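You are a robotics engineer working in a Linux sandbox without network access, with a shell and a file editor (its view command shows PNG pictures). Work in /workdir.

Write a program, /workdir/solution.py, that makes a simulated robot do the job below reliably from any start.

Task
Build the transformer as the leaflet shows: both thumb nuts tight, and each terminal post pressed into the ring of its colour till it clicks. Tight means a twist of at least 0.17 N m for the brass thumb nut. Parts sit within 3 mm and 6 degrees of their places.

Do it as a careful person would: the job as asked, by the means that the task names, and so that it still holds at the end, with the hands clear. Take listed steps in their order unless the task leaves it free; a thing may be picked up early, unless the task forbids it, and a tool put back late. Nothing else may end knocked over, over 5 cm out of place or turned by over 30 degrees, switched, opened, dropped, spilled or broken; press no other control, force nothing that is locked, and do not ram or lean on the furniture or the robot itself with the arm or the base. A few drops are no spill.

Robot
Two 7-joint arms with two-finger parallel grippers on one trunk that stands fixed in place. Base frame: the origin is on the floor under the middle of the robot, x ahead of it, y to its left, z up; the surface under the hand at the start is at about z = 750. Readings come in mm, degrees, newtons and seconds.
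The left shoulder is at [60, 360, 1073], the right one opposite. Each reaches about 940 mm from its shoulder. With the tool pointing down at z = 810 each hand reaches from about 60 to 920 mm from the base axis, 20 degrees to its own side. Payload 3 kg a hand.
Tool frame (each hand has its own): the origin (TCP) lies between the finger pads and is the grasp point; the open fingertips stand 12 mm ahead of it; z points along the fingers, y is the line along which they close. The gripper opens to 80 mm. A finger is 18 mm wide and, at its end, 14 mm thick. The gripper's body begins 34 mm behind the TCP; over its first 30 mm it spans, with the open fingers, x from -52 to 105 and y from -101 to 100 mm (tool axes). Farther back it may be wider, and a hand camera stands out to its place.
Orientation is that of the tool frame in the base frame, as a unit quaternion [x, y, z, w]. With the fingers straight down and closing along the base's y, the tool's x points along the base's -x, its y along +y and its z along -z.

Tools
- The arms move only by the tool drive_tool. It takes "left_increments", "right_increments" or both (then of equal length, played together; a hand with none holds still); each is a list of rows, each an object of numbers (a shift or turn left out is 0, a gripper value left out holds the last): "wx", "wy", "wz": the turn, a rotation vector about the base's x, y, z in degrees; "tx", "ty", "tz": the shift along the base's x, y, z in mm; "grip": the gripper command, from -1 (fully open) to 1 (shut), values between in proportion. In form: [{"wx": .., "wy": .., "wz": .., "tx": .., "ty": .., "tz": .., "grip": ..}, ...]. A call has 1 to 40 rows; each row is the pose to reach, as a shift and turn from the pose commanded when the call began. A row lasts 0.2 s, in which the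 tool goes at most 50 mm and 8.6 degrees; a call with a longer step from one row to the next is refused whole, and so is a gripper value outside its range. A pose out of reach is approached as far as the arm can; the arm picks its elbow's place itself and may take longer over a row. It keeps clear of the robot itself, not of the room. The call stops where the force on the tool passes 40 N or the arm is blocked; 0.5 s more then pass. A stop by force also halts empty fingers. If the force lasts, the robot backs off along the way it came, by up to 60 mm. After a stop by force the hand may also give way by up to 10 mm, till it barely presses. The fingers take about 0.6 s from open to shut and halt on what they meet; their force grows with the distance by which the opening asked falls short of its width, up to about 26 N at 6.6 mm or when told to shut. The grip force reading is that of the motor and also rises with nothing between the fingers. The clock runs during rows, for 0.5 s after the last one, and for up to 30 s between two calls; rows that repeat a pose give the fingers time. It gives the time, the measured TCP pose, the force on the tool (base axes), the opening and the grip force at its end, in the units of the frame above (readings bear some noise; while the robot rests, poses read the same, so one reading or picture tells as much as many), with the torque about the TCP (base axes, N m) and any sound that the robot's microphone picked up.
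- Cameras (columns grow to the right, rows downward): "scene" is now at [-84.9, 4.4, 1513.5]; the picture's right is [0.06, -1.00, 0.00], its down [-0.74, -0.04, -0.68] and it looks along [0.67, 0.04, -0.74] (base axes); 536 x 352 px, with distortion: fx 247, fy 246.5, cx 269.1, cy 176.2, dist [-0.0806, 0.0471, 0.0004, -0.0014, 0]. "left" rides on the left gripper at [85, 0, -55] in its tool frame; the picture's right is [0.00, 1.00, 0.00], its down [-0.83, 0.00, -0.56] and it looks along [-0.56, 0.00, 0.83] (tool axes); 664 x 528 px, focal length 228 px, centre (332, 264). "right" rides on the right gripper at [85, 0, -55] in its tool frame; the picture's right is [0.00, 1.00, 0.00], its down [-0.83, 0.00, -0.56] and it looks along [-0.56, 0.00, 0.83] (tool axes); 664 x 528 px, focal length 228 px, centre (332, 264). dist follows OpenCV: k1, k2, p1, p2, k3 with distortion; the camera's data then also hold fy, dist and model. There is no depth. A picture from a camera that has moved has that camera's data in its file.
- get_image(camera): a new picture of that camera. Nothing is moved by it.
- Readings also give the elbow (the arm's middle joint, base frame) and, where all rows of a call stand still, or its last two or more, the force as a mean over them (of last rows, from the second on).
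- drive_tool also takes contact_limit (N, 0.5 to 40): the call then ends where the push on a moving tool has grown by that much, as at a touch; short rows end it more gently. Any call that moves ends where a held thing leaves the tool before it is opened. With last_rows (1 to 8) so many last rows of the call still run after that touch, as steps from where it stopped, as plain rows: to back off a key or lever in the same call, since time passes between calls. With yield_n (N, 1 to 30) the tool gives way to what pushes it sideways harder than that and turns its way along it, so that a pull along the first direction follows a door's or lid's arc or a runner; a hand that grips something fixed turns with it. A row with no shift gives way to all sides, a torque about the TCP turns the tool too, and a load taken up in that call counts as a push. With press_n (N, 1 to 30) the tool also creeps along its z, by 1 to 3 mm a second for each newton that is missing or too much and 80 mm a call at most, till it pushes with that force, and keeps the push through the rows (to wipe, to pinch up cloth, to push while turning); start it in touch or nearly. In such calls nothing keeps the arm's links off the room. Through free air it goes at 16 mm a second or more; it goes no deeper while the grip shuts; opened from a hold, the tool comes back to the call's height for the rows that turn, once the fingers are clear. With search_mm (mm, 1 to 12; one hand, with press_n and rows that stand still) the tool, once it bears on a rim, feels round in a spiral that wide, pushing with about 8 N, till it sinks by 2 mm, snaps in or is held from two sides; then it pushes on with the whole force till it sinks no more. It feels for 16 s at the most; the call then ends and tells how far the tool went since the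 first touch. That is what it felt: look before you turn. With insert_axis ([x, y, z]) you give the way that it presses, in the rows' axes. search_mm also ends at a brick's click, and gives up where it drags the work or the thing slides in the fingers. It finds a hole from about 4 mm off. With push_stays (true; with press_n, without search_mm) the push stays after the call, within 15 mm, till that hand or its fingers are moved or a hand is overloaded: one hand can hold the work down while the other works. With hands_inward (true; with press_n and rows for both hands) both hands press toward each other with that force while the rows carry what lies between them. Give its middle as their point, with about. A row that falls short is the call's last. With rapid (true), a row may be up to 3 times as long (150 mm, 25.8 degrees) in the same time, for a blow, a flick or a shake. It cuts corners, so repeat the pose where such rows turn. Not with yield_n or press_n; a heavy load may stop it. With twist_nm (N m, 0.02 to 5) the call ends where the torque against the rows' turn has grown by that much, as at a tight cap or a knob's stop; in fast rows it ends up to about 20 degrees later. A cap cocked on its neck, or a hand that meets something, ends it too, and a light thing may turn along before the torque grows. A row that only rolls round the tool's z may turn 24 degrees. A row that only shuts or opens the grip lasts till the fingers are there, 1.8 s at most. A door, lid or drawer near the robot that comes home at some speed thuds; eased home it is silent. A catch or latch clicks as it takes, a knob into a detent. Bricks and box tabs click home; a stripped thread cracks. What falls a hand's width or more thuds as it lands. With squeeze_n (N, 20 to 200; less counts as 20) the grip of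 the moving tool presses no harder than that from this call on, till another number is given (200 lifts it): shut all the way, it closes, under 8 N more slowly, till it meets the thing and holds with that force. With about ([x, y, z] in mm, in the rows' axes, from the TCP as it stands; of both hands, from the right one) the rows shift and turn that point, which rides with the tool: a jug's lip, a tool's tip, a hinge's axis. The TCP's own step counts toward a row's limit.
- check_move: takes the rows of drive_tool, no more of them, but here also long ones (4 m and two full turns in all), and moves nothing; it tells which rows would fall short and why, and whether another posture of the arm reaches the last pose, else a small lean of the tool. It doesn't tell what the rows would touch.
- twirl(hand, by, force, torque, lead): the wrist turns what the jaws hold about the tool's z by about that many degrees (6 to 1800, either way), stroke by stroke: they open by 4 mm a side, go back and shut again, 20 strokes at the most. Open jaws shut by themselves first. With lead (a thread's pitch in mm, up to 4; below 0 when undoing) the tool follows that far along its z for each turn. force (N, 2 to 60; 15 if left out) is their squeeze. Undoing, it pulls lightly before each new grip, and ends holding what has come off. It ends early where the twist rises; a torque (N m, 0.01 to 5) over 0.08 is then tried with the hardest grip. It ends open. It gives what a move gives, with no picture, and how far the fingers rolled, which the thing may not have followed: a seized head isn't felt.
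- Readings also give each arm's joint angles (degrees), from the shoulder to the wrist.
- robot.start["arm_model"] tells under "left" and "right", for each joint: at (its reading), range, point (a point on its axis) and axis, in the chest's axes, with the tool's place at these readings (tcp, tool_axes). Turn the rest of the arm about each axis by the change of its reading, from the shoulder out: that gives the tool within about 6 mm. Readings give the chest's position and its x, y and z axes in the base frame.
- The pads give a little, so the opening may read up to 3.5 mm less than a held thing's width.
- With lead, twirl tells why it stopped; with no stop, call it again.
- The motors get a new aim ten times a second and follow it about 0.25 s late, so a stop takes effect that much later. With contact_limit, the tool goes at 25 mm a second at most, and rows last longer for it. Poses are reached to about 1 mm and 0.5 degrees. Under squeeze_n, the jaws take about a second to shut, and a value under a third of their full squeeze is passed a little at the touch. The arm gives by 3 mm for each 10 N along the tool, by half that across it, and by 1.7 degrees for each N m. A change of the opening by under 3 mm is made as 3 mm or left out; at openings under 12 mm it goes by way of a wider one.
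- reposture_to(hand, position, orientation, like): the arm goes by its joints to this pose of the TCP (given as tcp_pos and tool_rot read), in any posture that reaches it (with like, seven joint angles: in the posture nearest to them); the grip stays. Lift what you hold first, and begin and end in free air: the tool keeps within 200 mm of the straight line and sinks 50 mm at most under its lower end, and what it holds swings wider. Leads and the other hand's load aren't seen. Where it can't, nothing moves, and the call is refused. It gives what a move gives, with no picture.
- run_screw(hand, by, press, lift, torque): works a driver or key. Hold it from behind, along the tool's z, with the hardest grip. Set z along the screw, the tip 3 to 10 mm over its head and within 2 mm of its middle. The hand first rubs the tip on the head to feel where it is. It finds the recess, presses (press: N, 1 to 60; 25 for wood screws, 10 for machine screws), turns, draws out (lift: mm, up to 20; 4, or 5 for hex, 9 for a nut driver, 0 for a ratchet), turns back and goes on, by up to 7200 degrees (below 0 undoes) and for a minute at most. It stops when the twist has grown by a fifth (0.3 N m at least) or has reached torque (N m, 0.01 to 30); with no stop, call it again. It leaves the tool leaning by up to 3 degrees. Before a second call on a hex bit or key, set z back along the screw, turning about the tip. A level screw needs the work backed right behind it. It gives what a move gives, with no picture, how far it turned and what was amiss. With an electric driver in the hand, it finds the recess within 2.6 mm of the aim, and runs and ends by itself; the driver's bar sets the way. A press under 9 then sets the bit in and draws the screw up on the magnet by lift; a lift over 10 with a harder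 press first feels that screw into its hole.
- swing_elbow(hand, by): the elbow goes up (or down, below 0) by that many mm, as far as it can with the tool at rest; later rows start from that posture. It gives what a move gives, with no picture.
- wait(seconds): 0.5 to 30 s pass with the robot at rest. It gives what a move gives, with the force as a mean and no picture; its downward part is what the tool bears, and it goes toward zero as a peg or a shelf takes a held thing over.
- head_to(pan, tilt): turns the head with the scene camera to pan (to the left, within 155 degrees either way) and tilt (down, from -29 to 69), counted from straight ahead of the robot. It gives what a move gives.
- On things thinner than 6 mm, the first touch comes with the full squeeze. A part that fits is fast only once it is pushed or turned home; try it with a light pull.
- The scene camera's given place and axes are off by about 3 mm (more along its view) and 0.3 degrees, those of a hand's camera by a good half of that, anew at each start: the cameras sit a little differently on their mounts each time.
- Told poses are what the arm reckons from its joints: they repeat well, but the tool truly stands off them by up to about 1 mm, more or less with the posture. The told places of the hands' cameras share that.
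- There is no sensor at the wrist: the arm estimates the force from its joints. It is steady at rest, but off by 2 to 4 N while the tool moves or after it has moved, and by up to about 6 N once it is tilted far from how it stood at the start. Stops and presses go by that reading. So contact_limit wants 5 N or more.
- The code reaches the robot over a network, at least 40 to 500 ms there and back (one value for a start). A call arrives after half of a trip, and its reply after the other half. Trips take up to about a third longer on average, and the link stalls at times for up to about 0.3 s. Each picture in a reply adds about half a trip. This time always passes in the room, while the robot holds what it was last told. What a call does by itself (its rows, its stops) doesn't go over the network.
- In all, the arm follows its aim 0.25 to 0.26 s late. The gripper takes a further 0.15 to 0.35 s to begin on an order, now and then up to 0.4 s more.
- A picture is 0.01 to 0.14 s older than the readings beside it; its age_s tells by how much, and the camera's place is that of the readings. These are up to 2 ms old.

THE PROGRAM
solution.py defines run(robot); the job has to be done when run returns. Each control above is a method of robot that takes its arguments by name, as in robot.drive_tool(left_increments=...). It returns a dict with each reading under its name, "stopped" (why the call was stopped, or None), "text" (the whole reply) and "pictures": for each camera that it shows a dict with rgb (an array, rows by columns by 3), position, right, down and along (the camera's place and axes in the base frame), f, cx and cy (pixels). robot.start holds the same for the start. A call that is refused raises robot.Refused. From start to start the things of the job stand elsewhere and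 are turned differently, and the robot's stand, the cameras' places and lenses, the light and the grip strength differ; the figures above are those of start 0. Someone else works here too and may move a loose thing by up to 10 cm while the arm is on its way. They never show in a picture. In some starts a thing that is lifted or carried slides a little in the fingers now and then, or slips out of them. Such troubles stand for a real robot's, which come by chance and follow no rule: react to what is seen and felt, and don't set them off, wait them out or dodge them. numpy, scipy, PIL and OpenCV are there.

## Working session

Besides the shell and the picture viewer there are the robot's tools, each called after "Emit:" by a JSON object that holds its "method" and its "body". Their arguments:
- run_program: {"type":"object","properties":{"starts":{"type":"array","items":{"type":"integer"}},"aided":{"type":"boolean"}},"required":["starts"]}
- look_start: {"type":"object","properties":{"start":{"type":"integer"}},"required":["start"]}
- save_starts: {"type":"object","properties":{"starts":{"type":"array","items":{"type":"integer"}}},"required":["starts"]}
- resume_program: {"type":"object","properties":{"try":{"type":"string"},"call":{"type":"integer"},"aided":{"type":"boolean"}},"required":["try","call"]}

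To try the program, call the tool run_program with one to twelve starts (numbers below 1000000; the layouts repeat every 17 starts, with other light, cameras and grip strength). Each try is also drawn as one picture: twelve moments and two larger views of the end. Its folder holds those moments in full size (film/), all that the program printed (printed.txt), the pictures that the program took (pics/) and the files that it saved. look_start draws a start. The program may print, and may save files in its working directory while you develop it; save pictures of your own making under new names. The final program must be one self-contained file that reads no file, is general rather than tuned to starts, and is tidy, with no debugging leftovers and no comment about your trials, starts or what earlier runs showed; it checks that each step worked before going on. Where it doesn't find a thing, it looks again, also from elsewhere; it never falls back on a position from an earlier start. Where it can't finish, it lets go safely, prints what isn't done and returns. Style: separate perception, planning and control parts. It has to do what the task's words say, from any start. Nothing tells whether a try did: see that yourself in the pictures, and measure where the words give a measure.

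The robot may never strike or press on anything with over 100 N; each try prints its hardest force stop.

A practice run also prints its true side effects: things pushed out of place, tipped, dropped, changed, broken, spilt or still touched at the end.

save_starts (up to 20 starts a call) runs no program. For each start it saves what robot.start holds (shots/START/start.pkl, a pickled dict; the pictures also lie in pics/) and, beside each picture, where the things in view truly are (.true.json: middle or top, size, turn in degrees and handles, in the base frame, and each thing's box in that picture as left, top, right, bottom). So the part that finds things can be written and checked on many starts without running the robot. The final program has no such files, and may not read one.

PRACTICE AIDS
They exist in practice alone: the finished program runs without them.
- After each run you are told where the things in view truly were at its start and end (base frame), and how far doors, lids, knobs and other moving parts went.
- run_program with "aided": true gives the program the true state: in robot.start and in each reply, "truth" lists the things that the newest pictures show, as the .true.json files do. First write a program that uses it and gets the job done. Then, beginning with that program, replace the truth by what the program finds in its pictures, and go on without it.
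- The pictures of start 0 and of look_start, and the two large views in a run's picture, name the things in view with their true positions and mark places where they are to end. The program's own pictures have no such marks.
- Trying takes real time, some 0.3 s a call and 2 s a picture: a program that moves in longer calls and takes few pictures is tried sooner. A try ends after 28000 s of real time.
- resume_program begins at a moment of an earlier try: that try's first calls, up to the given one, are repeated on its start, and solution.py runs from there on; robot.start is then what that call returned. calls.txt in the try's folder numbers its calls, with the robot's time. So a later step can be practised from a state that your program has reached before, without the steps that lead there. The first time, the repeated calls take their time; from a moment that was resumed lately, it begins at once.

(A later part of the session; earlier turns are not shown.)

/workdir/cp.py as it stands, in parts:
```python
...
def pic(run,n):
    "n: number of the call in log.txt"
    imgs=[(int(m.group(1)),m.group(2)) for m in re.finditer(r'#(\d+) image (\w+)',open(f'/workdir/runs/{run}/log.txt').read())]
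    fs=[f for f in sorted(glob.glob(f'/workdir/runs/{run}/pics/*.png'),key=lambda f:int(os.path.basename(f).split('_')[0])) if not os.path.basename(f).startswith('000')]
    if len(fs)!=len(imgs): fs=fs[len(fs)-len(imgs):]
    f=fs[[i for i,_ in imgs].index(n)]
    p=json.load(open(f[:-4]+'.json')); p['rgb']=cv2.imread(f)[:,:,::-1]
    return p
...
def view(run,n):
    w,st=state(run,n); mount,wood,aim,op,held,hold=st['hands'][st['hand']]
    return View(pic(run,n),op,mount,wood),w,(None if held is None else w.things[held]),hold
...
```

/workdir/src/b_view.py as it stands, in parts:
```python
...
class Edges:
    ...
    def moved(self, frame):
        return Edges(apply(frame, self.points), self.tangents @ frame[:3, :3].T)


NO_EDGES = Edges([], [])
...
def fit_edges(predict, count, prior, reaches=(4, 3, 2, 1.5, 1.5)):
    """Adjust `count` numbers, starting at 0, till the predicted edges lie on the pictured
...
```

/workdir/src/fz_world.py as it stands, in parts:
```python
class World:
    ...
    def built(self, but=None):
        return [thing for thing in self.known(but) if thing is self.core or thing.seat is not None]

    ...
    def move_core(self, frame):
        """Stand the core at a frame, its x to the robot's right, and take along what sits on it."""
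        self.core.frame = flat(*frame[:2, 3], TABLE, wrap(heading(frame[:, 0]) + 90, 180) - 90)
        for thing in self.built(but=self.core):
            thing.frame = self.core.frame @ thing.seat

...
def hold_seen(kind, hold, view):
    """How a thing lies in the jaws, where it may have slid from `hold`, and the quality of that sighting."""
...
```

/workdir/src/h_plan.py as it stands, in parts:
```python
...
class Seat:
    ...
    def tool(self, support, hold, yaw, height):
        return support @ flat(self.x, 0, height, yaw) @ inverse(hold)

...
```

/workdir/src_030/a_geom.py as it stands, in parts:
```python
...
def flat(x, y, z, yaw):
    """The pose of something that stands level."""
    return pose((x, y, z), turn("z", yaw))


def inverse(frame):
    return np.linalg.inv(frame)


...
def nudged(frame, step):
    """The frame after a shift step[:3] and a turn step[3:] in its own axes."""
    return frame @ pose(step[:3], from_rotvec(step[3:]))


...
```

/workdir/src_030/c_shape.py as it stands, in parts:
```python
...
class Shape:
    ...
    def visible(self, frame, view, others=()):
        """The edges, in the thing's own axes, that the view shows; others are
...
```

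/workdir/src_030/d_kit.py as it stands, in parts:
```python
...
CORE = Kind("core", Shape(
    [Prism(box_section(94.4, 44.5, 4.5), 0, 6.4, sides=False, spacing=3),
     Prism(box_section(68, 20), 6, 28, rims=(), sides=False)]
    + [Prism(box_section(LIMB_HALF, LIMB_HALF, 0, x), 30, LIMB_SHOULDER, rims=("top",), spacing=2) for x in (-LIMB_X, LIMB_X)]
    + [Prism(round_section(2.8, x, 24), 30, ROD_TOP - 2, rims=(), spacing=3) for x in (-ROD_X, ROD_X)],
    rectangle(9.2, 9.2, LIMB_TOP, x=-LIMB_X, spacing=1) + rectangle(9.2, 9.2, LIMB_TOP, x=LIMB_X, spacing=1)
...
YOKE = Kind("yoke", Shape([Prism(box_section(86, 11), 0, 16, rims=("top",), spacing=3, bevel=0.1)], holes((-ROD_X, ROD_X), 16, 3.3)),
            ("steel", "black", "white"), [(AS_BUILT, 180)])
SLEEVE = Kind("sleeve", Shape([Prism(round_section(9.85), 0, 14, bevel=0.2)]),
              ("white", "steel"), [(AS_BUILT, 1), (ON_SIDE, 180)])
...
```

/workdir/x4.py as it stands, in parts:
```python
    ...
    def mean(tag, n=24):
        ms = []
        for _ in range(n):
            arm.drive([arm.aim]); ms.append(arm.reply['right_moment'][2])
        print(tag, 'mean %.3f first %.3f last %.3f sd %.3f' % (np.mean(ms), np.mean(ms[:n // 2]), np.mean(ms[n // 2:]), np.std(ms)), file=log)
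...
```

Emit:
{"method": "run_program", "body": {"starts": [1720,1721,1723,1724,1725,1727,1728,1729,1730,1731]}}

```text
start 1720: the program ran to its end; ended at 1440 s after 595 calls; force stops 0; side effects: none; picture: runs/034_start1720/film.png
truly, at the start (base frame, mm): transformer core middle [744.0, -94.0, 820.0], turned -88.0 degrees; green spacer middle [574.0, 54.0, 755.0], turned -169.0 degrees; green spacer middle [678.0, 274.0, 755.0], turned 94.0 degrees; bare copper coil middle [818.0, 317.0, 762.0], turned 106.0 degrees; bare copper coil middle [742.0, 84.0, 762.0], turned -135.0 degrees; green spacer middle [492.0, 68.0, 755.0], turned -173.0 degrees; green spacer middle [882.0, 111.0, 755.0], turned -177.0 degrees; taped coil middle [890.0, 202.0, 760.0], turned -67.0 degrees; taped coil middle [726.0, 180.0, 760.0], turned 138.0 degrees; core yoke middle [867.0, -68.0, 758.0], turned -107.0 degrees; porcelain sleeve middle [658.0, -325.0, 757.0], turned 94.0 degrees; porcelain sleeve middle [628.0, -69.0, 757.0], turned 0.0 degrees; terminal board middle [864.0, -338.0, 766.0], turned -87.0 degrees; brass thumb nut middle [864.0, -198.0, 757.0], turned 24.0 degrees; brass thumb nut middle [665.0, -424.0, 757.0], turned 36.0 degrees; green terminal post middle [541.0, -149.0, 757.0], turned 168.0 degrees
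truly, at the end (base frame, mm): transformer core middle [744.0, -94.0, 820.0], turned -88.0 degrees; green spacer middle [743.0, -59.0, 783.0], turned 92.0 degrees; green spacer middle [743.0, -59.0, 817.0], turned 2.0 degrees; bare copper coil middle [745.0, -129.0, 800.0], turned -178.0 degrees; bare copper coil middle [743.0, -60.0, 800.0], turned 92.0 degrees; green spacer middle [745.0, -128.0, 783.0], turned 92.0 degrees; green spacer middle [745.0, -128.0, 817.0], turned -178.0 degrees; taped coil middle [745.0, -129.0, 832.0], turned 2.0 degrees; taped coil middle [743.0, -60.0, 832.0], turned 92.0 degrees; core yoke middle [744.0, -94.0, 853.0], turned 92.0 degrees; porcelain sleeve middle [747.0, -170.0, 868.0], turned 157.0 degrees; terminal board middle [744.0, -95.0, 879.0], turned -88.0 degrees; brass thumb nut middle [747.0, -170.0, 890.0], turned 159.0 degrees; brass thumb nut middle [741.0, -18.0, 890.0], turned -49.0 degrees; green terminal post middle [744.0, -117.0, 888.0], turned -72.0 degrees; black terminal post middle [742.0, -51.0, 888.0], turned 93.0 degrees
The transformer is built: both nuts are tight and all five posts have clicked home.

start 1721: the program ran to its end; ended at 1840 s after 662 calls; force stops 0; side effects: none; picture: runs/034_start1721/film.png
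truly, at the start (base frame, mm): transformer core middle [748.0, 20.0, 820.0], turned -90.0 degrees; green spacer middle [708.0, 179.0, 755.0], turned 31.0 degrees; green spacer middle [648.0, 333.0, 755.0], turned -24.0 degrees; bare copper coil middle [708.0, 255.0, 762.0], turned 1.0 degrees; bare copper coil middle [720.0, 420.0, 762.0], turned -165.0 degrees; green spacer middle [526.0, 217.0, 755.0], turned 58.0 degrees; green spacer middle [767.0, 341.0, 755.0], turned 71.0 degrees; taped coil middle [555.0, 335.0, 760.0], turned -91.0 degrees; taped coil middle [872.0, 251.0, 760.0], turned 145.0 degrees; core yoke middle [873.0, 45.0, 758.0], turned -74.0 degrees; porcelain sleeve middle [941.0, -348.0, 757.0], turned 164.0 degrees; porcelain sleeve middle [522.0, 68.0, 757.0], turned 53.0 degrees; terminal board middle [828.0, -183.0, 766.0], turned -94.0 degrees; brass thumb nut middle [655.0, -41.0, 757.0], turned 92.0 degrees; brass thumb nut middle [773.0, -386.0, 757.0], turned -136.0 degrees; green terminal post middle [634.0, 89.0, 757.0], turned 48.0 degrees
truly, at the end (base frame, mm): transformer core middle [748.0, 20.0, 820.0], turned -90.0 degrees; green spacer middle [748.0, 55.0, 817.0], turned 0.0 degrees; green spacer middle [748.0, -14.0, 817.0], turned 90.0 degrees; bare copper coil middle [748.0, -14.0, 800.0], turned 90.0 degrees; bare copper coil middle [748.0, 55.0, 800.0], turned 180.0 degrees; green spacer middle [748.0, -14.0, 783.0], turned 180.0 degrees; green spacer middle [748.0, 55.0, 783.0], turned 89.0 degrees; taped coil middle [748.0, 55.0, 832.0], turned 180.0 degrees; taped coil middle [748.0, -14.0, 832.0], turned 90.0 degrees; core yoke middle [748.0, 20.0, 853.0], turned -90.0 degrees; porcelain sleeve middle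 [748.0, -55.0, 868.0], turned 157.0 degrees; terminal board middle [747.0, 21.0, 879.0], turned -90.0 degrees; brass thumb nut middle [748.0, 96.0, 890.0], turned -24.0 degrees; brass thumb nut middle [747.0, -56.0, 890.0], turned -18.0 degrees; green terminal post middle [747.0, -1.0, 888.0], turned -105.0 degrees; blue terminal post middle [747.0, -23.0, 888.0], turned -113.0 degrees
The transformer is built: both nuts are tight and all five posts have clicked home.

start 1723: the program ran to its end; ended at 1553 s after 647 calls; force stops 0; side effects: none; picture: runs/034_start1723/film.png
truly, at the start (base frame, mm): transformer core middle [656.0, -142.0, 820.0], turned -89.0 degrees; green spacer middle [432.0, -55.0, 755.0], turned -94.0 degrees; green spacer middle [437.0, 70.0, 755.0], turned 139.0 degrees; bare copper coil middle [682.0, 22.0, 762.0], turned -94.0 degrees; bare copper coil middle [474.0, 252.0, 762.0], turned 156.0 degrees; green spacer middle [593.0, 127.0, 755.0], turned -38.0 degrees; green spacer middle [685.0, 99.0, 755.0], turned 57.0 degrees; taped coil middle [806.0, 171.0, 760.0], turned 138.0 degrees; taped coil middle [555.0, -62.0, 760.0], turned -81.0 degrees; core yoke middle [767.0, -81.0, 758.0], turned -78.0 degrees; porcelain sleeve middle [912.0, -364.0, 757.0], turned -83.0 degrees; porcelain sleeve middle [484.0, -132.0, 757.0], turned 139.0 degrees; terminal board middle [737.0, -351.0, 766.0], turned -79.0 degrees; brass thumb nut middle [429.0, -212.0, 757.0], turned -115.0 degrees; brass thumb nut middle [713.0, -552.0, 757.0], turned -132.0 degrees; green terminal post middle [656.0, -533.0, 757.0], turned 95.0 degrees
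truly, at the end (base frame, mm): transformer core middle [656.0, -142.0, 820.0], turned -89.0 degrees; green spacer middle [656.0, -108.0, 817.0], turned -179.0 degrees; green spacer middle [657.0, -176.0, 817.0], turned -180.0 degrees; bare copper coil middle [655.0, -106.0, 800.0], turned -89.0 degrees; bare copper coil middle [657.0, -177.0, 800.0], turned -179.0 degrees; green spacer middle [657.0, -176.0, 783.0], turned 91.0 degrees; green spacer middle [655.0, -106.0, 783.0], turned -89.0 degrees; taped coil middle [657.0, -177.0, 832.0], turned -179.0 degrees; taped coil middle [656.0, -108.0, 832.0], turned -180.0 degrees; core yoke middle [657.0, -142.0, 853.0], turned -89.0 degrees; porcelain sleeve middle [657.0, -218.0, 868.0], turned 141.0 degrees; terminal board middle [657.0, -142.0, 879.0], turned -89.0 degrees; brass thumb nut middle [655.0, -66.0, 890.0], turned 123.0 degrees; brass thumb nut middle [657.0, -218.0, 890.0], turned 174.0 degrees; green terminal post middle [657.0, -164.0, 888.0], turned -104.0 degrees; black terminal post middle [656.0, -98.0, 888.0], turned 95.0 degrees
The transformer is built: both nuts are tight and all five posts have clicked home.

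start 1724: the program ran to its end; ended at 1606 s after 603 calls; force stops 0; side effects: none; picture: runs/034_start1724/film.png
truly, at the start (base frame, mm): transformer core middle [666.0, -69.0, 820.0], turned -101.0 degrees; green spacer middle [539.0, 203.0, 755.0], turned -65.0 degrees; green spacer middle [485.0, 90.0, 755.0], turned -67.0 degrees; bare copper coil middle [442.0, 188.0, 762.0], turned -15.0 degrees; bare copper coil middle [669.0, 286.0, 762.0], turned -167.0 degrees; green spacer middle [504.0, -135.0, 755.0], turned 174.0 degrees; green spacer middle [550.0, -43.0, 755.0], turned -117.0 degrees; taped coil middle [748.0, 272.0, 760.0], turned 26.0 degrees; taped coil middle [700.0, 115.0, 760.0], turned -167.0 degrees; core yoke middle [762.0, -65.0, 758.0], turned -90.0 degrees; porcelain sleeve middle [434.0, -376.0, 757.0], turned 129.0 degrees; porcelain sleeve middle [415.0, -330.0, 757.0], turned 3.0 degrees; terminal board middle [728.0, -330.0, 766.0], turned -90.0 degrees; brass thumb nut middle [594.0, -267.0, 757.0], turned 48.0 degrees; brass thumb nut middle [803.0, -345.0, 757.0], turned -37.0 degrees; green terminal post middle [754.0, -446.0, 757.0], turned -166.0 degrees
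truly, at the end (base frame, mm): transformer core middle [666.0, -69.0, 820.0], turned -101.0 degrees; green spacer middle [659.0, -104.0, 817.0], turned -11.0 degrees; green spacer middle [660.0, -103.0, 783.0], turned -11.0 degrees; bare copper coil middle [660.0, -104.0, 800.0], turned 80.0 degrees; bare copper coil middle [672.0, -35.0, 800.0], turned 79.0 degrees; green spacer middle [673.0, -34.0, 783.0], turned 79.0 degrees; green spacer middle [672.0, -35.0, 817.0], turned 169.0 degrees; taped coil middle [660.0, -103.0, 832.0], turned 79.0 degrees; taped coil middle [672.0, -35.0, 832.0], turned 79.0 degrees; core yoke middle [666.0, -69.0, 853.0], turned -101.0 degrees; porcelain sleeve middle [653.0, -143.0, 868.0], turned 56.0 degrees; terminal board middle [666.0, -69.0, 879.0], turned 79.0 degrees; brass thumb nut middle [652.0, -143.0, 890.0], turned 31.0 degrees; brass thumb nut middle [680.0, 6.0, 890.0], turned 49.0 degrees; green terminal post middle [670.0, -47.0, 888.0], turned -70.0 degrees; black terminal post middle [658.0, -112.0, 888.0], turned -98.0 degrees
The transformer is built: both nuts are tight and all five posts have clicked home.

start 1725: the program ran to its end; ended at 1517 s after 635 calls; force stops 0; side effects: none; picture: runs/034_start1725/film.png
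truly, at the start (base frame, mm): transformer core middle [648.0, 47.0, 820.0], turned -91.0 degrees; green spacer middle [645.0, 278.0, 755.0], turned -121.0 degrees; green spacer middle [464.0, 350.0, 755.0], turned 102.0 degrees; bare copper coil middle [768.0, 264.0, 762.0], turned 138.0 degrees; bare copper coil middle [679.0, 402.0, 762.0], turned 127.0 degrees; green spacer middle [532.0, 177.0, 755.0], turned -109.0 degrees; green spacer middle [522.0, 13.0, 755.0], turned 95.0 degrees; taped coil middle [587.0, 437.0, 760.0], turned 98.0 degrees; taped coil middle [406.0, 188.0, 760.0], turned -6.0 degrees; core yoke middle [741.0, 110.0, 758.0], turned -89.0 degrees; porcelain sleeve middle [604.0, -119.0, 757.0], turned -172.0 degrees; porcelain sleeve middle [591.0, -206.0, 757.0], turned -5.0 degrees; terminal board middle [712.0, -234.0, 766.0], turned -88.0 degrees; brass thumb nut middle [709.0, -100.0, 757.0], turned 159.0 degrees; brass thumb nut middle [605.0, -375.0, 757.0], turned -92.0 degrees; green terminal post middle [451.0, 17.0, 757.0], turned 36.0 degrees
truly, at the end (base frame, mm): transformer core middle [648.0, 47.0, 820.0], turned -91.0 degrees; green spacer middle [648.0, 82.0, 783.0], turned -91.0 degrees; green spacer middle [648.0, 13.0, 817.0], turned -1.0 degrees; bare copper coil middle [648.0, 82.0, 800.0], turned -1.0 degrees; bare copper coil middle [647.0, 12.0, 800.0], turned 179.0 degrees; green spacer middle [647.0, 13.0, 783.0], turned -1.0 degrees; green spacer middle [648.0, 82.0, 817.0], turned -2.0 degrees; taped coil middle [649.0, 82.0, 832.0], turned 89.0 degrees; taped coil middle [647.0, 12.0, 832.0], turned 89.0 degrees; core yoke middle [648.0, 47.0, 853.0], turned 89.0 degrees; porcelain sleeve middle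 [647.0, -28.0, 868.0], turned 69.0 degrees; terminal board middle [648.0, 47.0, 879.0], turned -91.0 degrees; brass thumb nut middle [650.0, 123.0, 890.0], turned 79.0 degrees; brass thumb nut middle [646.0, -29.0, 890.0], turned -143.0 degrees; green terminal post middle [648.0, 25.0, 888.0], turned -46.0 degrees; black terminal post middle [649.0, 91.0, 888.0], turned -14.0 degrees
The transformer is built: both nuts are tight and all five posts have clicked home.

start 1727: the program ran to its end; ended at 1395 s after 627 calls; force stops 0; side effects: none; picture: runs/034_start1727/film.png
truly, at the start (base frame, mm): transformer core middle [703.0, 7.0, 820.0], turned -86.0 degrees; green spacer middle [503.0, 73.0, 755.0], turned 56.0 degrees; green spacer middle [559.0, 191.0, 755.0], turned 107.0 degrees; bare copper coil middle [684.0, 360.0, 762.0], turned -129.0 degrees; bare copper coil middle [893.0, 278.0, 762.0], turned 27.0 degrees; green spacer middle [665.0, 147.0, 755.0], turned -180.0 degrees; green spacer middle [436.0, 198.0, 755.0], turned 155.0 degrees; taped coil middle [647.0, 238.0, 760.0], turned -141.0 degrees; taped coil middle [786.0, 183.0, 760.0], turned -144.0 degrees; core yoke middle [828.0, 4.0, 758.0], turned -99.0 degrees; porcelain sleeve middle [586.0, 5.0, 757.0], turned -91.0 degrees; porcelain sleeve middle [571.0, -132.0, 757.0], turned 62.0 degrees; terminal board middle [806.0, -280.0, 766.0], turned -98.0 degrees; brass thumb nut middle [549.0, -54.0, 757.0], turned -168.0 degrees; brass thumb nut middle [777.0, -451.0, 757.0], turned 28.0 degrees; green terminal post middle [502.0, -11.0, 757.0], turned -19.0 degrees
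truly, at the end (base frame, mm): transformer core middle [702.0, 7.0, 820.0], turned -86.0 degrees; green spacer middle [704.0, -28.0, 783.0], turned 4.0 degrees; green spacer middle [700.0, 42.0, 783.0], turned 4.0 degrees; bare copper coil middle [700.0, 42.0, 800.0], turned -176.0 degrees; bare copper coil middle [704.0, -27.0, 800.0], turned -176.0 degrees; green spacer middle [700.0, 41.0, 817.0], turned -176.0 degrees; green spacer middle [704.0, -27.0, 817.0], turned -86.0 degrees; taped coil middle [704.0, -28.0, 832.0], turned -86.0 degrees; taped coil middle [700.0, 41.0, 832.0], turned -87.0 degrees; core yoke middle [703.0, 7.0, 853.0], turned -86.0 degrees; porcelain sleeve middle [707.0, -69.0, 868.0], turned -67.0 degrees; terminal board middle [702.0, 8.0, 879.0], turned -86.0 degrees; brass thumb nut middle [697.0, 83.0, 890.0], turned 4.0 degrees; brass thumb nut middle [707.0, -69.0, 890.0], turned 155.0 degrees; green terminal post middle [704.0, -14.0, 888.0], turned -40.0 degrees; blue terminal post middle [705.0, -36.0, 888.0], turned -72.0 degrees
The transformer is built: both nuts are tight and all five posts have clicked home.

start 1728: the program ran to its end; ended at 1211 s after 528 calls; force stops 0; side effects: none; picture: runs/034_start1728/film.png
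truly, at the start (base frame, mm): transformer core middle [704.0, -123.0, 820.0], turned -102.0 degrees; green spacer middle [653.0, 287.0, 755.0], turned -136.0 degrees; green spacer middle [533.0, 178.0, 755.0], turned 54.0 degrees; bare copper coil middle [568.0, -167.0, 762.0], turned -177.0 degrees; bare copper coil middle [524.0, 58.0, 762.0], turned 27.0 degrees; green spacer middle [634.0, 105.0, 755.0], turned -140.0 degrees; green spacer middle [615.0, 198.0, 755.0], turned 102.0 degrees; taped coil middle [752.0, 191.0, 760.0], turned -170.0 degrees; taped coil middle [770.0, 61.0, 760.0], turned 133.0 degrees; core yoke middle [494.0, -38.0, 758.0], turned 15.0 degrees; porcelain sleeve middle [587.0, -348.0, 757.0], turned -31.0 degrees; porcelain sleeve middle [759.0, -571.0, 757.0], turned 173.0 degrees; terminal board middle [728.0, -380.0, 766.0], turned -90.0 degrees; brass thumb nut middle [797.0, -289.0, 757.0], turned 27.0 degrees; brass thumb nut middle [559.0, -498.0, 757.0], turned -67.0 degrees; green terminal post middle [680.0, -365.0, 757.0], turned 85.0 degrees
truly, at the end (base frame, mm): transformer core middle [704.0, -123.0, 820.0], turned -102.0 degrees; green spacer middle [712.0, -90.0, 817.0], turned -102.0 degrees; green spacer middle [697.0, -157.0, 783.0], turned 168.0 degrees; bare copper coil middle [712.0, -90.0, 800.0], turned 78.0 degrees; bare copper coil middle [697.0, -158.0, 800.0], turned 77.0 degrees; green spacer middle [712.0, -89.0, 783.0], turned 168.0 degrees; green spacer middle [697.0, -157.0, 817.0], turned 168.0 degrees; taped coil middle [712.0, -90.0, 832.0], turned 78.0 degrees; taped coil middle [697.0, -157.0, 832.0], turned -12.0 degrees; core yoke middle [705.0, -124.0, 853.0], turned 78.0 degrees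; porcelain sleeve middle [689.0, -198.0, 868.0], turned 33.0 degrees; terminal board middle [704.0, -124.0, 879.0], turned -102.0 degrees; brass thumb nut middle [720.0, -49.0, 890.0], turned -31.0 degrees; brass thumb nut middle [688.0, -197.0, 890.0], turned 82.0 degrees; green terminal post middle [700.0, -145.0, 888.0], turned -59.0 degrees; black terminal post middle [714.0, -81.0, 888.0], turned -56.0 degrees
The transformer is built: both nuts are tight and all five posts have clicked home.

start 1729: the program ran to its end; ended at 1427 s after 606 calls; force stops 0; side effects: none; picture: runs/034_start1729/film.png
truly, at the start (base frame, mm): transformer core middle [652.0, -147.0, 820.0], turned -82.0 degrees; green spacer middle [446.0, 77.0, 755.0], turned -76.0 degrees; green spacer middle [464.0, 215.0, 755.0], turned 60.0 degrees; bare copper coil middle [532.0, 43.0, 762.0], turned -122.0 degrees; bare copper coil middle [673.0, 271.0, 762.0], turned -169.0 degrees; green spacer middle [791.0, 198.0, 755.0], turned 67.0 degrees; green spacer middle [679.0, 6.0, 755.0], turned 82.0 degrees; taped coil middle [582.0, 261.0, 760.0], turned -78.0 degrees; taped coil middle [624.0, 147.0, 760.0], turned -40.0 degrees; core yoke middle [750.0, -132.0, 758.0], turned -97.0 degrees; porcelain sleeve middle [517.0, -258.0, 757.0], turned 175.0 degrees; porcelain sleeve middle [504.0, -94.0, 757.0], turned 27.0 degrees; terminal board middle [725.0, -378.0, 766.0], turned -87.0 degrees; brass thumb nut middle [797.0, -289.0, 757.0], turned -57.0 degrees; brass thumb nut middle [532.0, -408.0, 757.0], turned -66.0 degrees; green terminal post middle [799.0, -399.0, 757.0], turned -160.0 degrees
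truly, at the end (base frame, mm): transformer core middle [652.0, -147.0, 820.0], turned -82.0 degrees; green spacer middle [656.0, -182.0, 783.0], turned 8.0 degrees; green spacer middle [656.0, -182.0, 817.0], turned -172.0 degrees; bare copper coil middle [656.0, -181.0, 800.0], turned -82.0 degrees; bare copper coil middle [647.0, -113.0, 800.0], turned 98.0 degrees; green spacer middle [647.0, -112.0, 817.0], turned 97.0 degrees; green spacer middle [647.0, -113.0, 783.0], turned 98.0 degrees; taped coil middle [656.0, -182.0, 832.0], turned -173.0 degrees; taped coil middle [646.0, -113.0, 832.0], turned -172.0 degrees; core yoke middle [651.0, -148.0, 853.0], turned 98.0 degrees; porcelain sleeve middle [663.0, -222.0, 868.0], turned 61.0 degrees; porcelain sleeve middle [642.0, -72.0, 868.0], turned -86.0 degrees; terminal board middle [652.0, -148.0, 879.0], turned -82.0 degrees; brass thumb nut middle [641.0, -72.0, 890.0], turned -116.0 degrees; brass thumb nut middle [662.0, -222.0, 890.0], turned 56.0 degrees; green terminal post middle [655.0, -169.0, 888.0], turned -20.0 degrees
The transformer is built: both nuts are tight and all five posts have clicked home.

start 1730: the program ran to its end; ended at 1398 s after 603 calls; force stops 0; side effects: none; picture: runs/034_start1730/film.png
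truly, at the start (base frame, mm): transformer core middle [689.0, 19.0, 820.0], turned -93.0 degrees; green spacer middle [534.0, 13.0, 755.0], turned -176.0 degrees; green spacer middle [812.0, 288.0, 755.0], turned -111.0 degrees; bare copper coil middle [626.0, 222.0, 762.0], turned -97.0 degrees; bare copper coil middle [811.0, 425.0, 762.0], turned 164.0 degrees; green spacer middle [590.0, 109.0, 755.0], turned -14.0 degrees; green spacer middle [793.0, 189.0, 755.0], turned 90.0 degrees; taped coil middle [660.0, 394.0, 760.0], turned 85.0 degrees; taped coil middle [510.0, 189.0, 760.0], turned 84.0 degrees; core yoke middle [789.0, 9.0, 758.0], turned -87.0 degrees; porcelain sleeve middle [606.0, -17.0, 757.0], turned -177.0 degrees; porcelain sleeve middle [837.0, -194.0, 757.0], turned -72.0 degrees; terminal board middle [760.0, -206.0, 766.0], turned -89.0 degrees; brass thumb nut middle [548.0, -128.0, 757.0], turned 165.0 degrees; brass thumb nut middle [482.0, -82.0, 757.0], turned 93.0 degrees; green terminal post middle [647.0, 155.0, 757.0], turned 169.0 degrees
truly, at the end (base frame, mm): transformer core middle [688.0, 19.0, 820.0], turned -94.0 degrees; green spacer middle [686.0, -16.0, 817.0], turned -94.0 degrees; green spacer middle [690.0, 54.0, 783.0], turned 177.0 degrees; bare copper coil middle [686.0, -15.0, 800.0], turned -3.0 degrees; bare copper coil middle [690.0, 54.0, 800.0], turned -4.0 degrees; green spacer middle [686.0, -15.0, 783.0], turned 87.0 degrees; green spacer middle [690.0, 53.0, 817.0], turned -4.0 degrees; taped coil middle [690.0, 55.0, 832.0], turned -94.0 degrees; taped coil middle [686.0, -16.0, 832.0], turned 176.0 degrees; core yoke middle [688.0, 19.0, 853.0], turned -93.0 degrees; porcelain sleeve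 middle [684.0, -57.0, 868.0], turned 76.0 degrees; terminal board middle [688.0, 19.0, 879.0], turned -93.0 degrees; brass thumb nut middle [693.0, 95.0, 890.0], turned 156.0 degrees; brass thumb nut middle [683.0, -57.0, 890.0], turned -123.0 degrees; green terminal post middle [687.0, -3.0, 888.0], turned -62.0 degrees; black terminal post middle [690.0, 63.0, 888.0], turned 100.0 degrees
The transformer is built: both nuts are tight and all five posts have clicked home.

start 1731: the program ran to its end; ended at 1328 s after 567 calls; force stops 0; side effects: none; picture: runs/034_start1731/film.png
truly, at the start (base frame, mm): transformer core middle [533.0, 55.0, 820.0], turned -138.0 degrees; green spacer middle [727.0, -27.0, 755.0], turned 136.0 degrees; green spacer middle [716.0, 175.0, 755.0], turned 84.0 degrees; bare copper coil middle [688.0, 96.0, 762.0], turned 46.0 degrees; bare copper coil middle [460.0, 274.0, 762.0], turned 33.0 degrees; green spacer middle [569.0, 423.0, 755.0], turned 39.0 degrees; green spacer middle [826.0, 216.0, 755.0], turned 25.0 degrees; taped coil middle [618.0, 253.0, 760.0], turned 70.0 degrees; taped coil middle [783.0, 315.0, 760.0], turned -99.0 degrees; core yoke middle [809.0, 41.0, 758.0], turned -94.0 degrees; porcelain sleeve middle [687.0, -95.0, 757.0], turned 72.0 degrees; porcelain sleeve middle [606.0, -358.0, 757.0], turned 110.0 degrees; terminal board middle [814.0, -245.0, 766.0], turned -89.0 degrees; brass thumb nut middle [746.0, -382.0, 757.0], turned 10.0 degrees; brass thumb nut middle [419.0, -315.0, 757.0], turned 57.0 degrees; green terminal post middle [560.0, -147.0, 757.0], turned 3.0 degrees
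truly, at the end (base frame, mm): transformer core middle [533.0, 54.0, 820.0], turned -139.0 degrees; bare copper coil middle [559.0, 77.0, 800.0], turned 41.0 degrees; bare copper coil middle [508.0, 31.0, 800.0], turned 41.0 degrees; taped coil middle [508.0, 31.0, 832.0], turned -139.0 degrees; taped coil middle [559.0, 77.0, 832.0], turned 131.0 degrees; core yoke middle [533.0, 54.0, 853.0], turned 41.0 degrees; terminal board middle [534.0, 54.0, 879.0], turned -139.0 degrees; brass thumb nut middle [590.0, 105.0, 890.0], turned 91.0 degrees; brass thumb nut middle [476.0, 4.0, 890.0], turned 110.0 degrees; green terminal post middle [517.0, 40.0, 888.0], turned -92.0 degrees; black terminal post middle [567.0, 83.0, 888.0], turned 82.0 degrees; red terminal post middle [550.0, 69.0, 888.0], turned 68.0 degrees; yellow terminal post middle [534.0, 54.0, 888.0], turned 56.0 degrees; white switch middle [608.0, -499.0, 765.0], turned -90.0 degrees; white switch middle [608.0, -557.0, 765.0], turned -90.0 degrees; white switch middle [608.0, -615.0, 765.0], turned -90.0 degrees
The transformer is built: both nuts are tight and all five posts have clicked home.
```

```bash
cd /workdir; for s in 1720 1721 1723 1724 1725 1727 1728 1729 1730 1731; do echo "== $s"; ./ev 034_start$s | grep -v -E "resists False|SURVEY missing \[\]|TROUBLE the .* arm was stopped: stopped in row .*held thing|follow rack|core False" | cut -c1-150; done; ./lg 034_start1724 170 | grep -n -E "board|rings"
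```

```text
== 1720
== 1721
 #125 t255 r 16r [579.9 97.4 810.2] F [-0.8 0.2 -0.8] op 0.0 STOP stopped in row 6 (right hand): the held thing left the tool
 follow blue post 50 False q0.75 [514.6 -31.8 750. ] -103.8 rest0
== 1723
 #319 t611 r 28r [703.8 -29. 882.5] F [-0.4 -0.7 0.7] op 0.0 STOP stopped in row 22 (right hand): the held thing left the tool heard: thud
 #337 t642 l 19r [ 523.4 -108.3 854.7] F [ 0.6 -1.4 -0.7] op 0.0 STOP stopped in row 8 (left hand): the held thing left the tool
TROUBLE the right arm has no clear way
 #617 t1498 r 19r [ 520.2 -200.3 885.1] F [ 1.3 -0.5 2. ] op 0.0 STOP stopped in row 8 (right hand): the held thing left the tool heard: thud
== 1724
 #153 t313 l 17r [532.4 60.1 813.3] F [-1.7 -0.6 -0.2] op 14.6 STOP stopped in row 12 (left hand): the held thing left the tool
 follow yoke 117 False q0.61 [733.6 81.5 750. ] 99.5 rest0
 follow yoke 220 False q0.61 [733.6 81.5 750. ] 99.5 rest0
TROUBLE the yoke is not where it was
TROUBLE the board goes on at one end only
== 1725
SURVEY yellow post q0.58 missing []
 #226 t422 l 17r [600.5 258.4 795.5] F [ 0.9 0.6 -0.1] op 0.0 STOP stopped in row 4 (left hand): the held thing left the tool
 #458 t1182 r 26r [522.2 -64.2 870.5] F [ 0.6 -0.5 0.3] op 0.0 STOP stopped in row 8 (right hand): the held thing left the tool
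TROUBLE the right arm has no clear way
TROUBLE the right arm has no clear way
== 1727
 follow spacer 62 False q0.86 [437.5 198.4 750. ] 64.9 rest0
== 1728
== 1729
 follow taped coil 63 False q0.86 [623.4 146.2 750. ] 50.1 rest0
 #213 t381 r 17r [575.4 7.5 817.5] F [-0.1 -1.8 0.4] op 0.0 STOP stopped in row 5 (right hand): the held thing left the tool
 #314 t565 r 15r [ 548.7 -162.5 944.3] F [-0.3 0.4 1.1] op 37.4 STOP stopped in row 15 (right hand): the held thing left the tool heard: thud
 #354 t634 r 16r [ 794.7 -285.9 841.2] F [-0.5 -1.3 0.6] op 0.0 STOP stopped in row 5 (right hand): the held thing left the tool
== 1730
 #148 t254 l 16r [624.3 232. 810.2] F [ 0.4 0. -0.4] op 0.0 STOP stopped in row 7 (left hand): the held thing left the tool
TROUBLE the right arm has no clear way
TROUBLE the right arm has no clear way
TROUBLE the right arm has no clear way
== 1731
185:ADVANCE after #277 the board
186:TAKE right board [ 727.4 -331.7  762. ] -90.2 yaw0 l0.0 s0.0 r0.0 a10 g7 
188: follow board 121 True q0.84 [ 727.6 -330.4  762. ] -90.3 rest0
198:TROUBLE the board goes on at one end only
202: follow board 121 True q0.82 [589.3 149.5 750. ] 179.5 rest0
207:ADVANCE after #307 the board
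208:TAKE left board [589.3 149.5 750. ] 179.5 yaw180 l0.0 s0.0 r0.0 a0 g7 
209: follow board 121 True q0.90 [588.5 150.4 750. ] 179.7 rest0
276: rings ['blue', 'green', 'yellow', 'red', 'black']
```

```bash
cd /workdir; sed -n '/ADVANCE after #277/,/ADVANCE after #3[23]/p' runs/034_start1724/log.txt | cut -c1-190; grep -n "board" runs/034_start1729/log.txt | cut -c1-150
```

```text
ADVANCE after #277 the board
TAKE right board [ 727.4 -331.7  762. ] -90.2 yaw0 l0.0 s0.0 r0.0 a10 g7 
  #279 t564 r 12r  [ 727.2 -341.8  830.2] F [ 1.1 -0.6 -0.1] op 61.9 
  #280 t566 r swing_elbow {'by': 200} [ 727.4 -342.   830.1] F [-0.2 -1.6 -0.5] op 61.9 
  #281 image right
 follow board 121 True q0.84 [ 727.6 -330.4  762. ] -90.3 rest0
  #282 t568 r 2r  [ 727.2 -340.2  805.8] F [ 0.6 -1.2  0.4] op 61.9 
  #283 t570 r 6r {'contact_limit': 14.0} [ 726.9 -340.6  775.9] F [ 0.7 -0.8 -0.8] op 61.9 
 settled err [-0.6 -0.2  0.4] off [0. 0. 0.]
  #284 t572 r 1r  [ 726.9 -340.3  775.9] F [ 0.4 -0.8 -1.3] op 47.3 
OVER x0 yaw0
  #286 t577 r 17r  [560.4 -60.1 945. ] F [-0.1 -0.3 -2. ] op 47.3 
  #287 image right
 hold q0.70 [-10.1   0.1  14.3] d[0.1 0.1 0.4] [-0.1  0.  -0.1]
 core True q0.57 [664.6 -71.2 750. ] -100.9
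  #288 t580 r 8r  [662.8 -81.4 920.9] F [ 0.1 -1.6 -0.6] op 47.3 
  #289 t582 r 3r {'contact_limit': 14.0} [662.5 -81.1 909. ] F [ 0.8 -2.2 -0.5] op 47.3 
 settled err [-0.3  0.1 -0.3] off [0. 0. 0.]
  #290 t584 r 7r {'contact_limit': 14.0} [662.9 -80.9 904.7] F [-2.2 -2.8 10.9] op 47.3 
 height 140.4 (seat 125.0 entry 141.0)
  #291 t588 r 2r {'press_n': 8, 'search_mm': 4} [663.6 -79.  888.9] F [ 0.3 -1.6  0.6] op 47.3 STOP stopped in row 2 (right hand): it sank and bears again, or is held from two sides the righ
 height 124.8 (seat 125.0 entry 141.0)
  #292 image right
 swing 1.8 q0.79
  #293 t592 r 15r  [662.3 -81.2 917.7] F [-0.7 -0.1 -1.4] op 47.3 
TROUBLE the board goes on at one end only
CLEAR [662.3 -81.2 917.7]
  #294 t594 r 1r  [662.4 -81.3 917.7] F [-0.7 -0.2 -1.3] op 47.3 
  #295 t596 r 6r  [662.4 -81.  972.5] F [ 1.1 -1.9 -1.9] op 47.3 
DOWN [590. 150. 750.] 0.0
  #297 t601 r 17r  [600.2 150.1 794.4] F [ 0.3 -1.1 -1.2] op 47.1 
  #298 t603 r swing_elbow {'by': 200} [600.2 149.9 794.5] F [ 0.  -2.2 -2.8] op 47.1 
  #299 t605 r 7r {'contact_limit': 14.0} [599.9 150.5 765.2] F [ 1.  -2.2  2.4] op 47.3 
  #300 t606 r 1r  [599.3 149.8 763.5] F [-0.4 -1.8  0.7] op 62.2 
  #301 t608 r 4r  [599.4 149.7 818.1] F [-1.   1.5  0.4] op 62.2 
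  #302 image right
 follow board 121 True q0.82 [589.3 149.5 750. ] 179.5 rest0
  #304 t616 r 22r  [587.6 -20.9 911.6] F [ 1.  -1.4  0.7] op 80.1 
  #305 t617 r 3r  [586.9 -36.  959.8] F [ 0.3 -1.   0.6] op 80.1 
  #306 t619 r swing_elbow {'by': 200} [586.9 -36.5 959.4] F [ 0.7 -1.5 -0.6] op 80.1 
  #307 image right
 block
 follow rack 120 False q0.73 [ 646.1 -335.5  750. ] 90.0 rest0
 review missing [] 
ADVANCE after #307 the board
  #309 t627 r 27r  [ 470.1 -520.  1070.1] F [ 2.7  0.3 -0.8] op 80.1 
TAKE left board [589.3 149.5 750. ] 179.5 yaw180 l0.0 s0.0 r0.0 a0 g7 
  #311 t633 l 22r  [579.2 181.8 796. ] F [-4.4  0.   0. ] op 61.9 
  #312 t634 l 3r  [589.7 149.8 818.9] F [-1.5 -1.2  0.6] op 61.9 
  #313 image left
 follow board 121 True q0.90 [588.5 150.4 750. ] 179.7 rest0
  #314 t637 l 2r  [588.9 150.6 794.4] F [-4.8 -1.  -0.6] op 61.9 
  #315 t639 l 6r {'contact_limit': 14.0} [588.3 150.8 764.2] F [-4.1 -0.6 -0.1] op 61.9 
 settled err [-0.2  0.4  0.7] off [0. 0. 0.]
  #316 t641 l 1r  [588.4 150.8 764.4] F [-4.2 -0.6  0. ] op 47.3 
OVER x0 yaw0
  #318 t646 l 16r  [561.4 -52.  945.4] F [-1.8  0.5 -1. ] op 47.3 
  #319 image left
 hold q0.76 [ 0.6  0.  15.2] d[0.3 0.  1. ] [ 0.   0.  -0.2]
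 core True q0.68 [663.1 -68.4 750. ] -100.5
  #320 t649 l 8r  [663.3 -69.1 922.6] F [-2.8  0.1  0.3] op 47.3 
  #321 t651 l 3r {'contact_limit': 14.0} [663.  -69.1 910.7] F [-3.6 -0.2 -0.2] op 47.3 
 settled err [ 0.  -0.1  0.5] off [0. 0. 0.]
  #322 t653 l 7r {'contact_limit': 14.0} [663.7 -69.5 904.9] F [-4.6 -1.3  4.7] op 47.3 
 height 139.6 (seat 125.0 entry 141.0)
  #323 t656 l 2r {'press_n': 8, 'search_mm': 4} [665.4 -69.4 888.7] F [-3.2  0.   1.1] op 47.3 STOP stopped in row 2 (left hand): it sank and bears again, or is held from two sides the left 
 height 123.4 (seat 125.0 entry 141.0)
  #324 image left
 swing 1.0 q0.85
 height 123.4 (seat 125.0 entry 141.0)
 height 123.4 (seat 125.0 entry 141.0)
 height 123.4 (seat 125.0 entry 141.0)
  #325 t658 l 1r  [665.4 -69.4 888.7] F [-3.5 -0.6  0.5] op 57.1 
  #326 t660 l 4r  [665.2 -68.8 943.1] F [-3.4 -2.2  1.1] op 57.1 
ADVANCE after #326 the left nut at 133 mm
444:ADVANCE after #306 the board
445:TAKE right board [ 724.9 -378.9  762. ] -87.3 yaw0 l0.0 s0.0 r0.0 a0 g7 
448: follow board 121 True q0.87 [ 724.7 -377.7  762. ] -87.5 rest0
465:ADVANCE after #320 the board
466:TAKE right board [ 547.2 -152.2  750. ] -80.9 yaw0 l-15 s10 r0 a-78 g7 
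469: follow board 121 True q0.88 [ 547.4 -152.3  750. ] -80.9 rest0
479: follow board 121 True q0.88 [538.6 -49.6 750. ] -75.3 rest0
480:ADVANCE after #330 the board
481:TAKE right board [538.6 -49.6 750. ] -75.3 yaw0 l0.0 s0.0 r0.0 a0 g7 
484: follow board 121 True q0.86 [538.4 -48.9 750. ] -75.3 rest0
```

```bash
cd /workdir; grep -h " rings" runs/*/log.txt | sort | uniq -c; cat > t67.py <<'E'
import re,sys,glob,numpy as np,collections
E=collections.defaultdict(list)
for f in sorted(sum([glob.glob(f'runs/{r}_*/log.txt') for r in sys.argv[1:]],[])):
    rows=[];kind=None
    for l in open(f):
        m=re.match(r'ADVANCE after #\d+ the (?:left |right )?([a-z ]+?)(?: at .*)?$',l)
        if m: kind=m.group(1).split()[-1]
        m=re.match(r'  #(\d+) image',l)
        if m: n=int(m.group(1))
        if l.startswith('OVER'): over=True
        m=re.match(r' core True q([\d.]+) \[ *([-\d.]+) +([-\d.]+).*\] ([-\d.]+)',l)
        if m and kind: rows.append((kind,n,over,*map(float,m.groups()))); over=False
        if l.startswith('DRAG') and kind=='post': break
    ref=np.median([r[4:] for r in rows],axis=0)
    for r in rows:
        if r[2]: E[r[0]].append((np.array(r[4:])-ref,r[3],f[5:18],r[1]))
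for k,v in E.items():
    e=np.array([x[0] for x in v]); print(k,len(v),'rms',np.sqrt((e**2).mean(0)).round(2),'q',np.mean([x[1] for x in v]).round(2),[(x[2],x[3],x[0].round(1).tolist(),x[1]) for x in v if np.hypot(*x[0][:2])>1.7 or abs(x[0][2])>1])
E
python t67.py 031 034
```

```text
     12  rings None
     41  rings ['black', 'red', 'yellow', 'green', 'blue']
      1  rings ['blue', 'green', 'yellow', 'red', 'black']
     12 TROUBLE the colours of the board's rings are not to be made out
spacer 64 rms [0.46 0.59 0.22] q 0.75 []
coil 64 rms [0.45 0.56 0.25] q 0.77 []
yoke 16 rms [0.35 0.45 0.19] q 0.79 []
sleeve 32 rms [0.68 0.5  0.2 ] q 0.78 [('031_start1718', 267, [1.8, 1.0, -0.1], 0.69)]
board 17 rms [0.97 0.62 0.17] q 0.73 [('031_start1718', 301, [-2.2, 0.0, -0.4], 0.63), ('034_start1724', 287, [-1.3, -1.9, -0.2], 0.57), ('034_start1724', 319, [-2.8, 0.9, 0.2], 0.68)]
nut 32 rms [0.49 0.68 0.32] q 0.84 []
post 79 rms [0.7  0.71 0.26] q 0.9 [('034_start1727', 574, [-1.4, 1.5, 0.0], 0.9), ('034_start1729', 454, [-1.8, -0.6, -0.4], 0.84)]
```

```bash
cd /workdir; cat t58.py; OMP_NUM_THREADS=1 python t58.py 034_start1724:287 034_start1724:319 031_start1718:301 031_start1718:267
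```

```text
from bench import *
def show(run,n,size=500):
    v,w,held,hold=view(run,n)
    if held: hold=hold_seen(held.kind,hold,v)[0]
    hiding=[(held.kind.shape,v.tool@hold)] if held else []
    thing=w.core if w.board.seat is None else w.board
    others=[(o.kind.shape,o.frame) for o in w.built(but=thing)]+hiding
    w.follow_core(v,hiding)
    f,q=refine(thing.kind.shape,thing.frame,[v],(2,2,1,.01,.01,1),others)
    e=thing.kind.shape.visible(f,v,others).moved(f); found,normals,trust=find_edges(v,e,1.5)
    ok=(trust>0.25)&(abs(np.sum((v.project(e.points)-found)*normals,axis=1))<0.8)
    print(run,n,f[:3,3],q)
    return draw(v,[e[~ok],e[ok]],size=size,pad=6)
if __name__=='__main__':
    tile([show(a.split(':')[0],int(a.split(':')[1]),600) for a in sys.argv[1:]],3)
034_start1724 287 [666.64 -71.47 749.63] 0.6127167630057804
034_start1724 319 [662.45 -68.14 749.88] 0.6708860759493671
031_start1718 301 [746.34  70.9  749.97] 0.5518867924528302
031_start1718 267 [750.32  71.31 749.65] 0.7576687116564417
```

View /workdir/v.png

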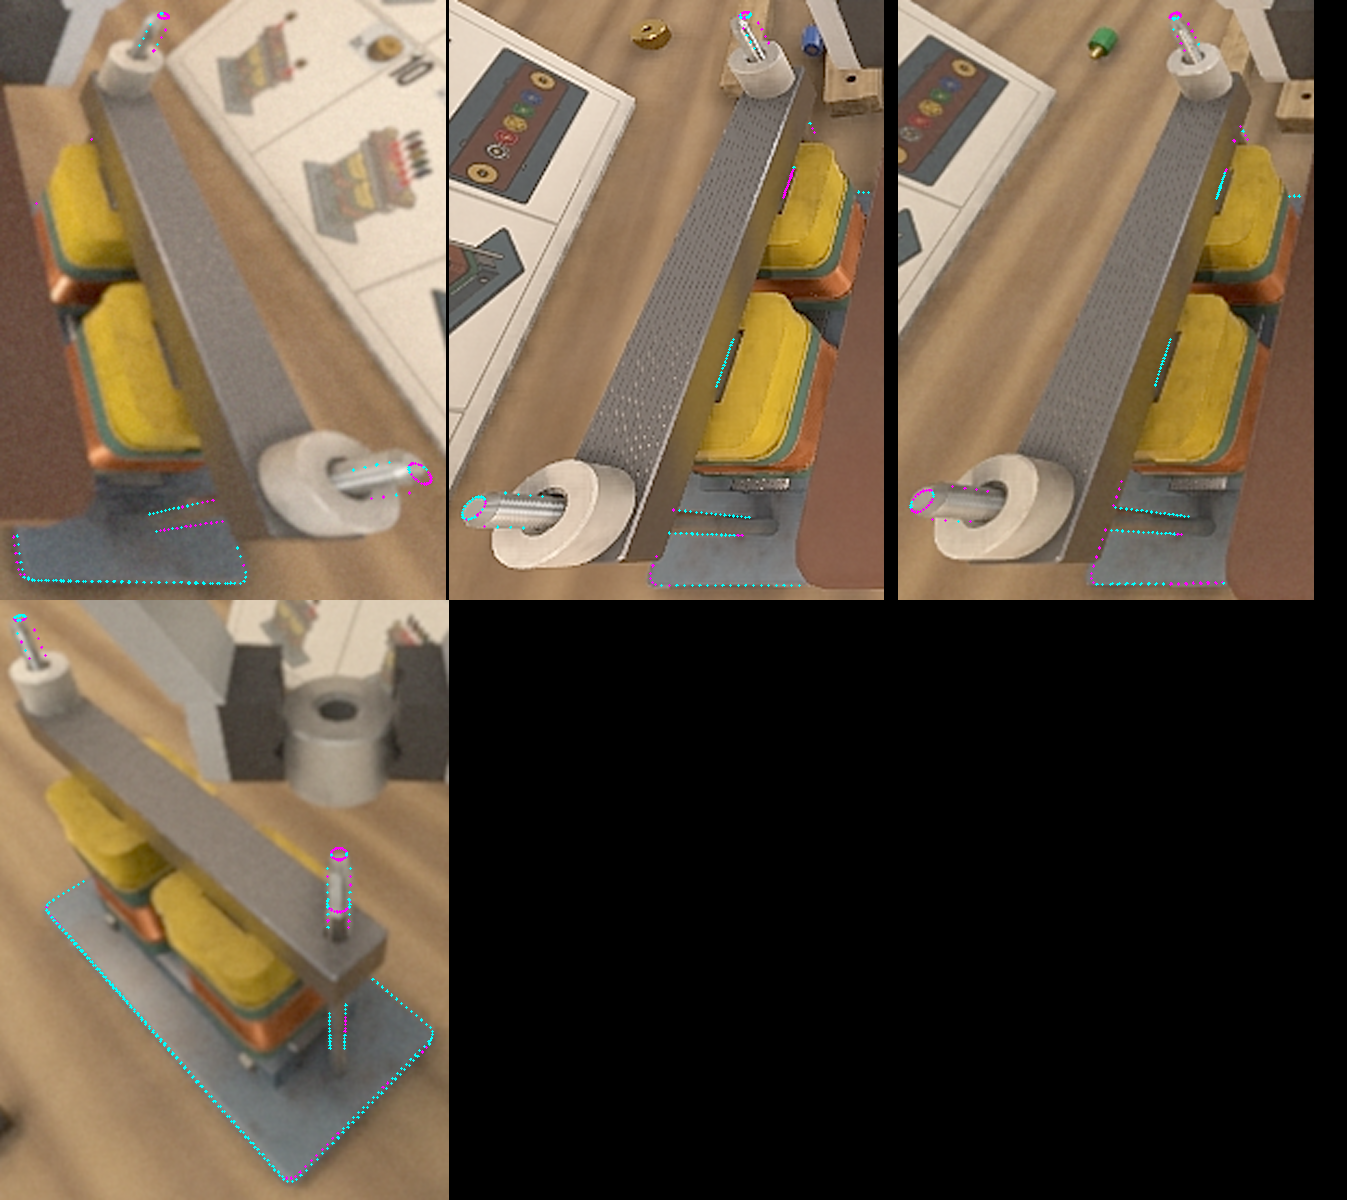

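```bash
cd /workdir; cat > t68.py <<'E'
from cp import *
def boardviews(run,what='the board'):
    out=[];on=False;over=False
    for l in open(f'runs/{run}/log.txt'):
        if l.startswith('ADVANCE'): on=what in l
        m=re.match(r'  #(\d+) t\d+ [lr] \S+ .*?\[([^\]]*)\] F',l)
        if m: last=np.array(m.group(2).split(),float)
        if l.startswith('OVER'): over=True
        m=re.match(r'  #(\d+) image',l)
        if m and on and over: out.append((int(m.group(1)),last)); over=False
    return out
def ref(run):
    r=[list(map(float,m)) for m in re.findall(r' core True q[\d.]+ \[ *([-\d.]+) +([-\d.]+).*\] ([-\d.]+)',open(f'runs/{run}/log.txt').read())]
    return np.median(r[4:30],axis=0)
if __name__=='__main__':
  for run in sorted(r for r in os.listdir('runs') if r[:3] in('031','034')):
    for n,last in boardviews(run):
        v,w,held,hold=view(run,n); R=ref(run); hold=hold_seen(held.kind,hold,v)[0]; hiding=[(held.kind.shape,v.tool@hold)]
        w.move_core(flat(R[0],R[1],750,R[2])); out=[]
        for kinds in ((CORE,YOKE,SLEEVE),(CORE,),(YOKE,),(SLEEVE,)):
            edges=NO_EDGES
            for t in [t for t in w.built() if t.kind in kinds]:
                edges+=t.kind.shape.visible(t.frame,v,[(o.kind.shape,o.frame) for o in w.built(but=t)]+hiding).moved(inverse(w.core.frame)@t.frame)
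            step,s=fit_edges(lambda st:[(v,edges.moved(nudged(w.core.frame,st)))],6,(3,3,4 if len(kinds)>1 else .01,.01,.01,1),(4,3,2,1.5,1.5))
            out.append(f'{step[[0,1,2,5]].round(1) if len(kinds)>1 else step[:2].round(1)} {s:.2f}')
        print(run[9:],n,pic(run,n).get('age_s'),'moved',(v.tool[:3,3]-last).round(1),*out)
E
OMP_NUM_THREADS=1 python t68.py
```

```text
Traceback (most recent call last):
  File "/workdir/t68.py", line 18, in <module>
    v,w,held,hold=view(run,n); R=ref(run); hold=hold_seen(held.kind,hold,v)[0]; hiding=[(held.kind.shape,v.tool@hold)]
                                                          ^^^^^^^^^
AttributeError: 'NoneType' object has no attribute 'kind'
```

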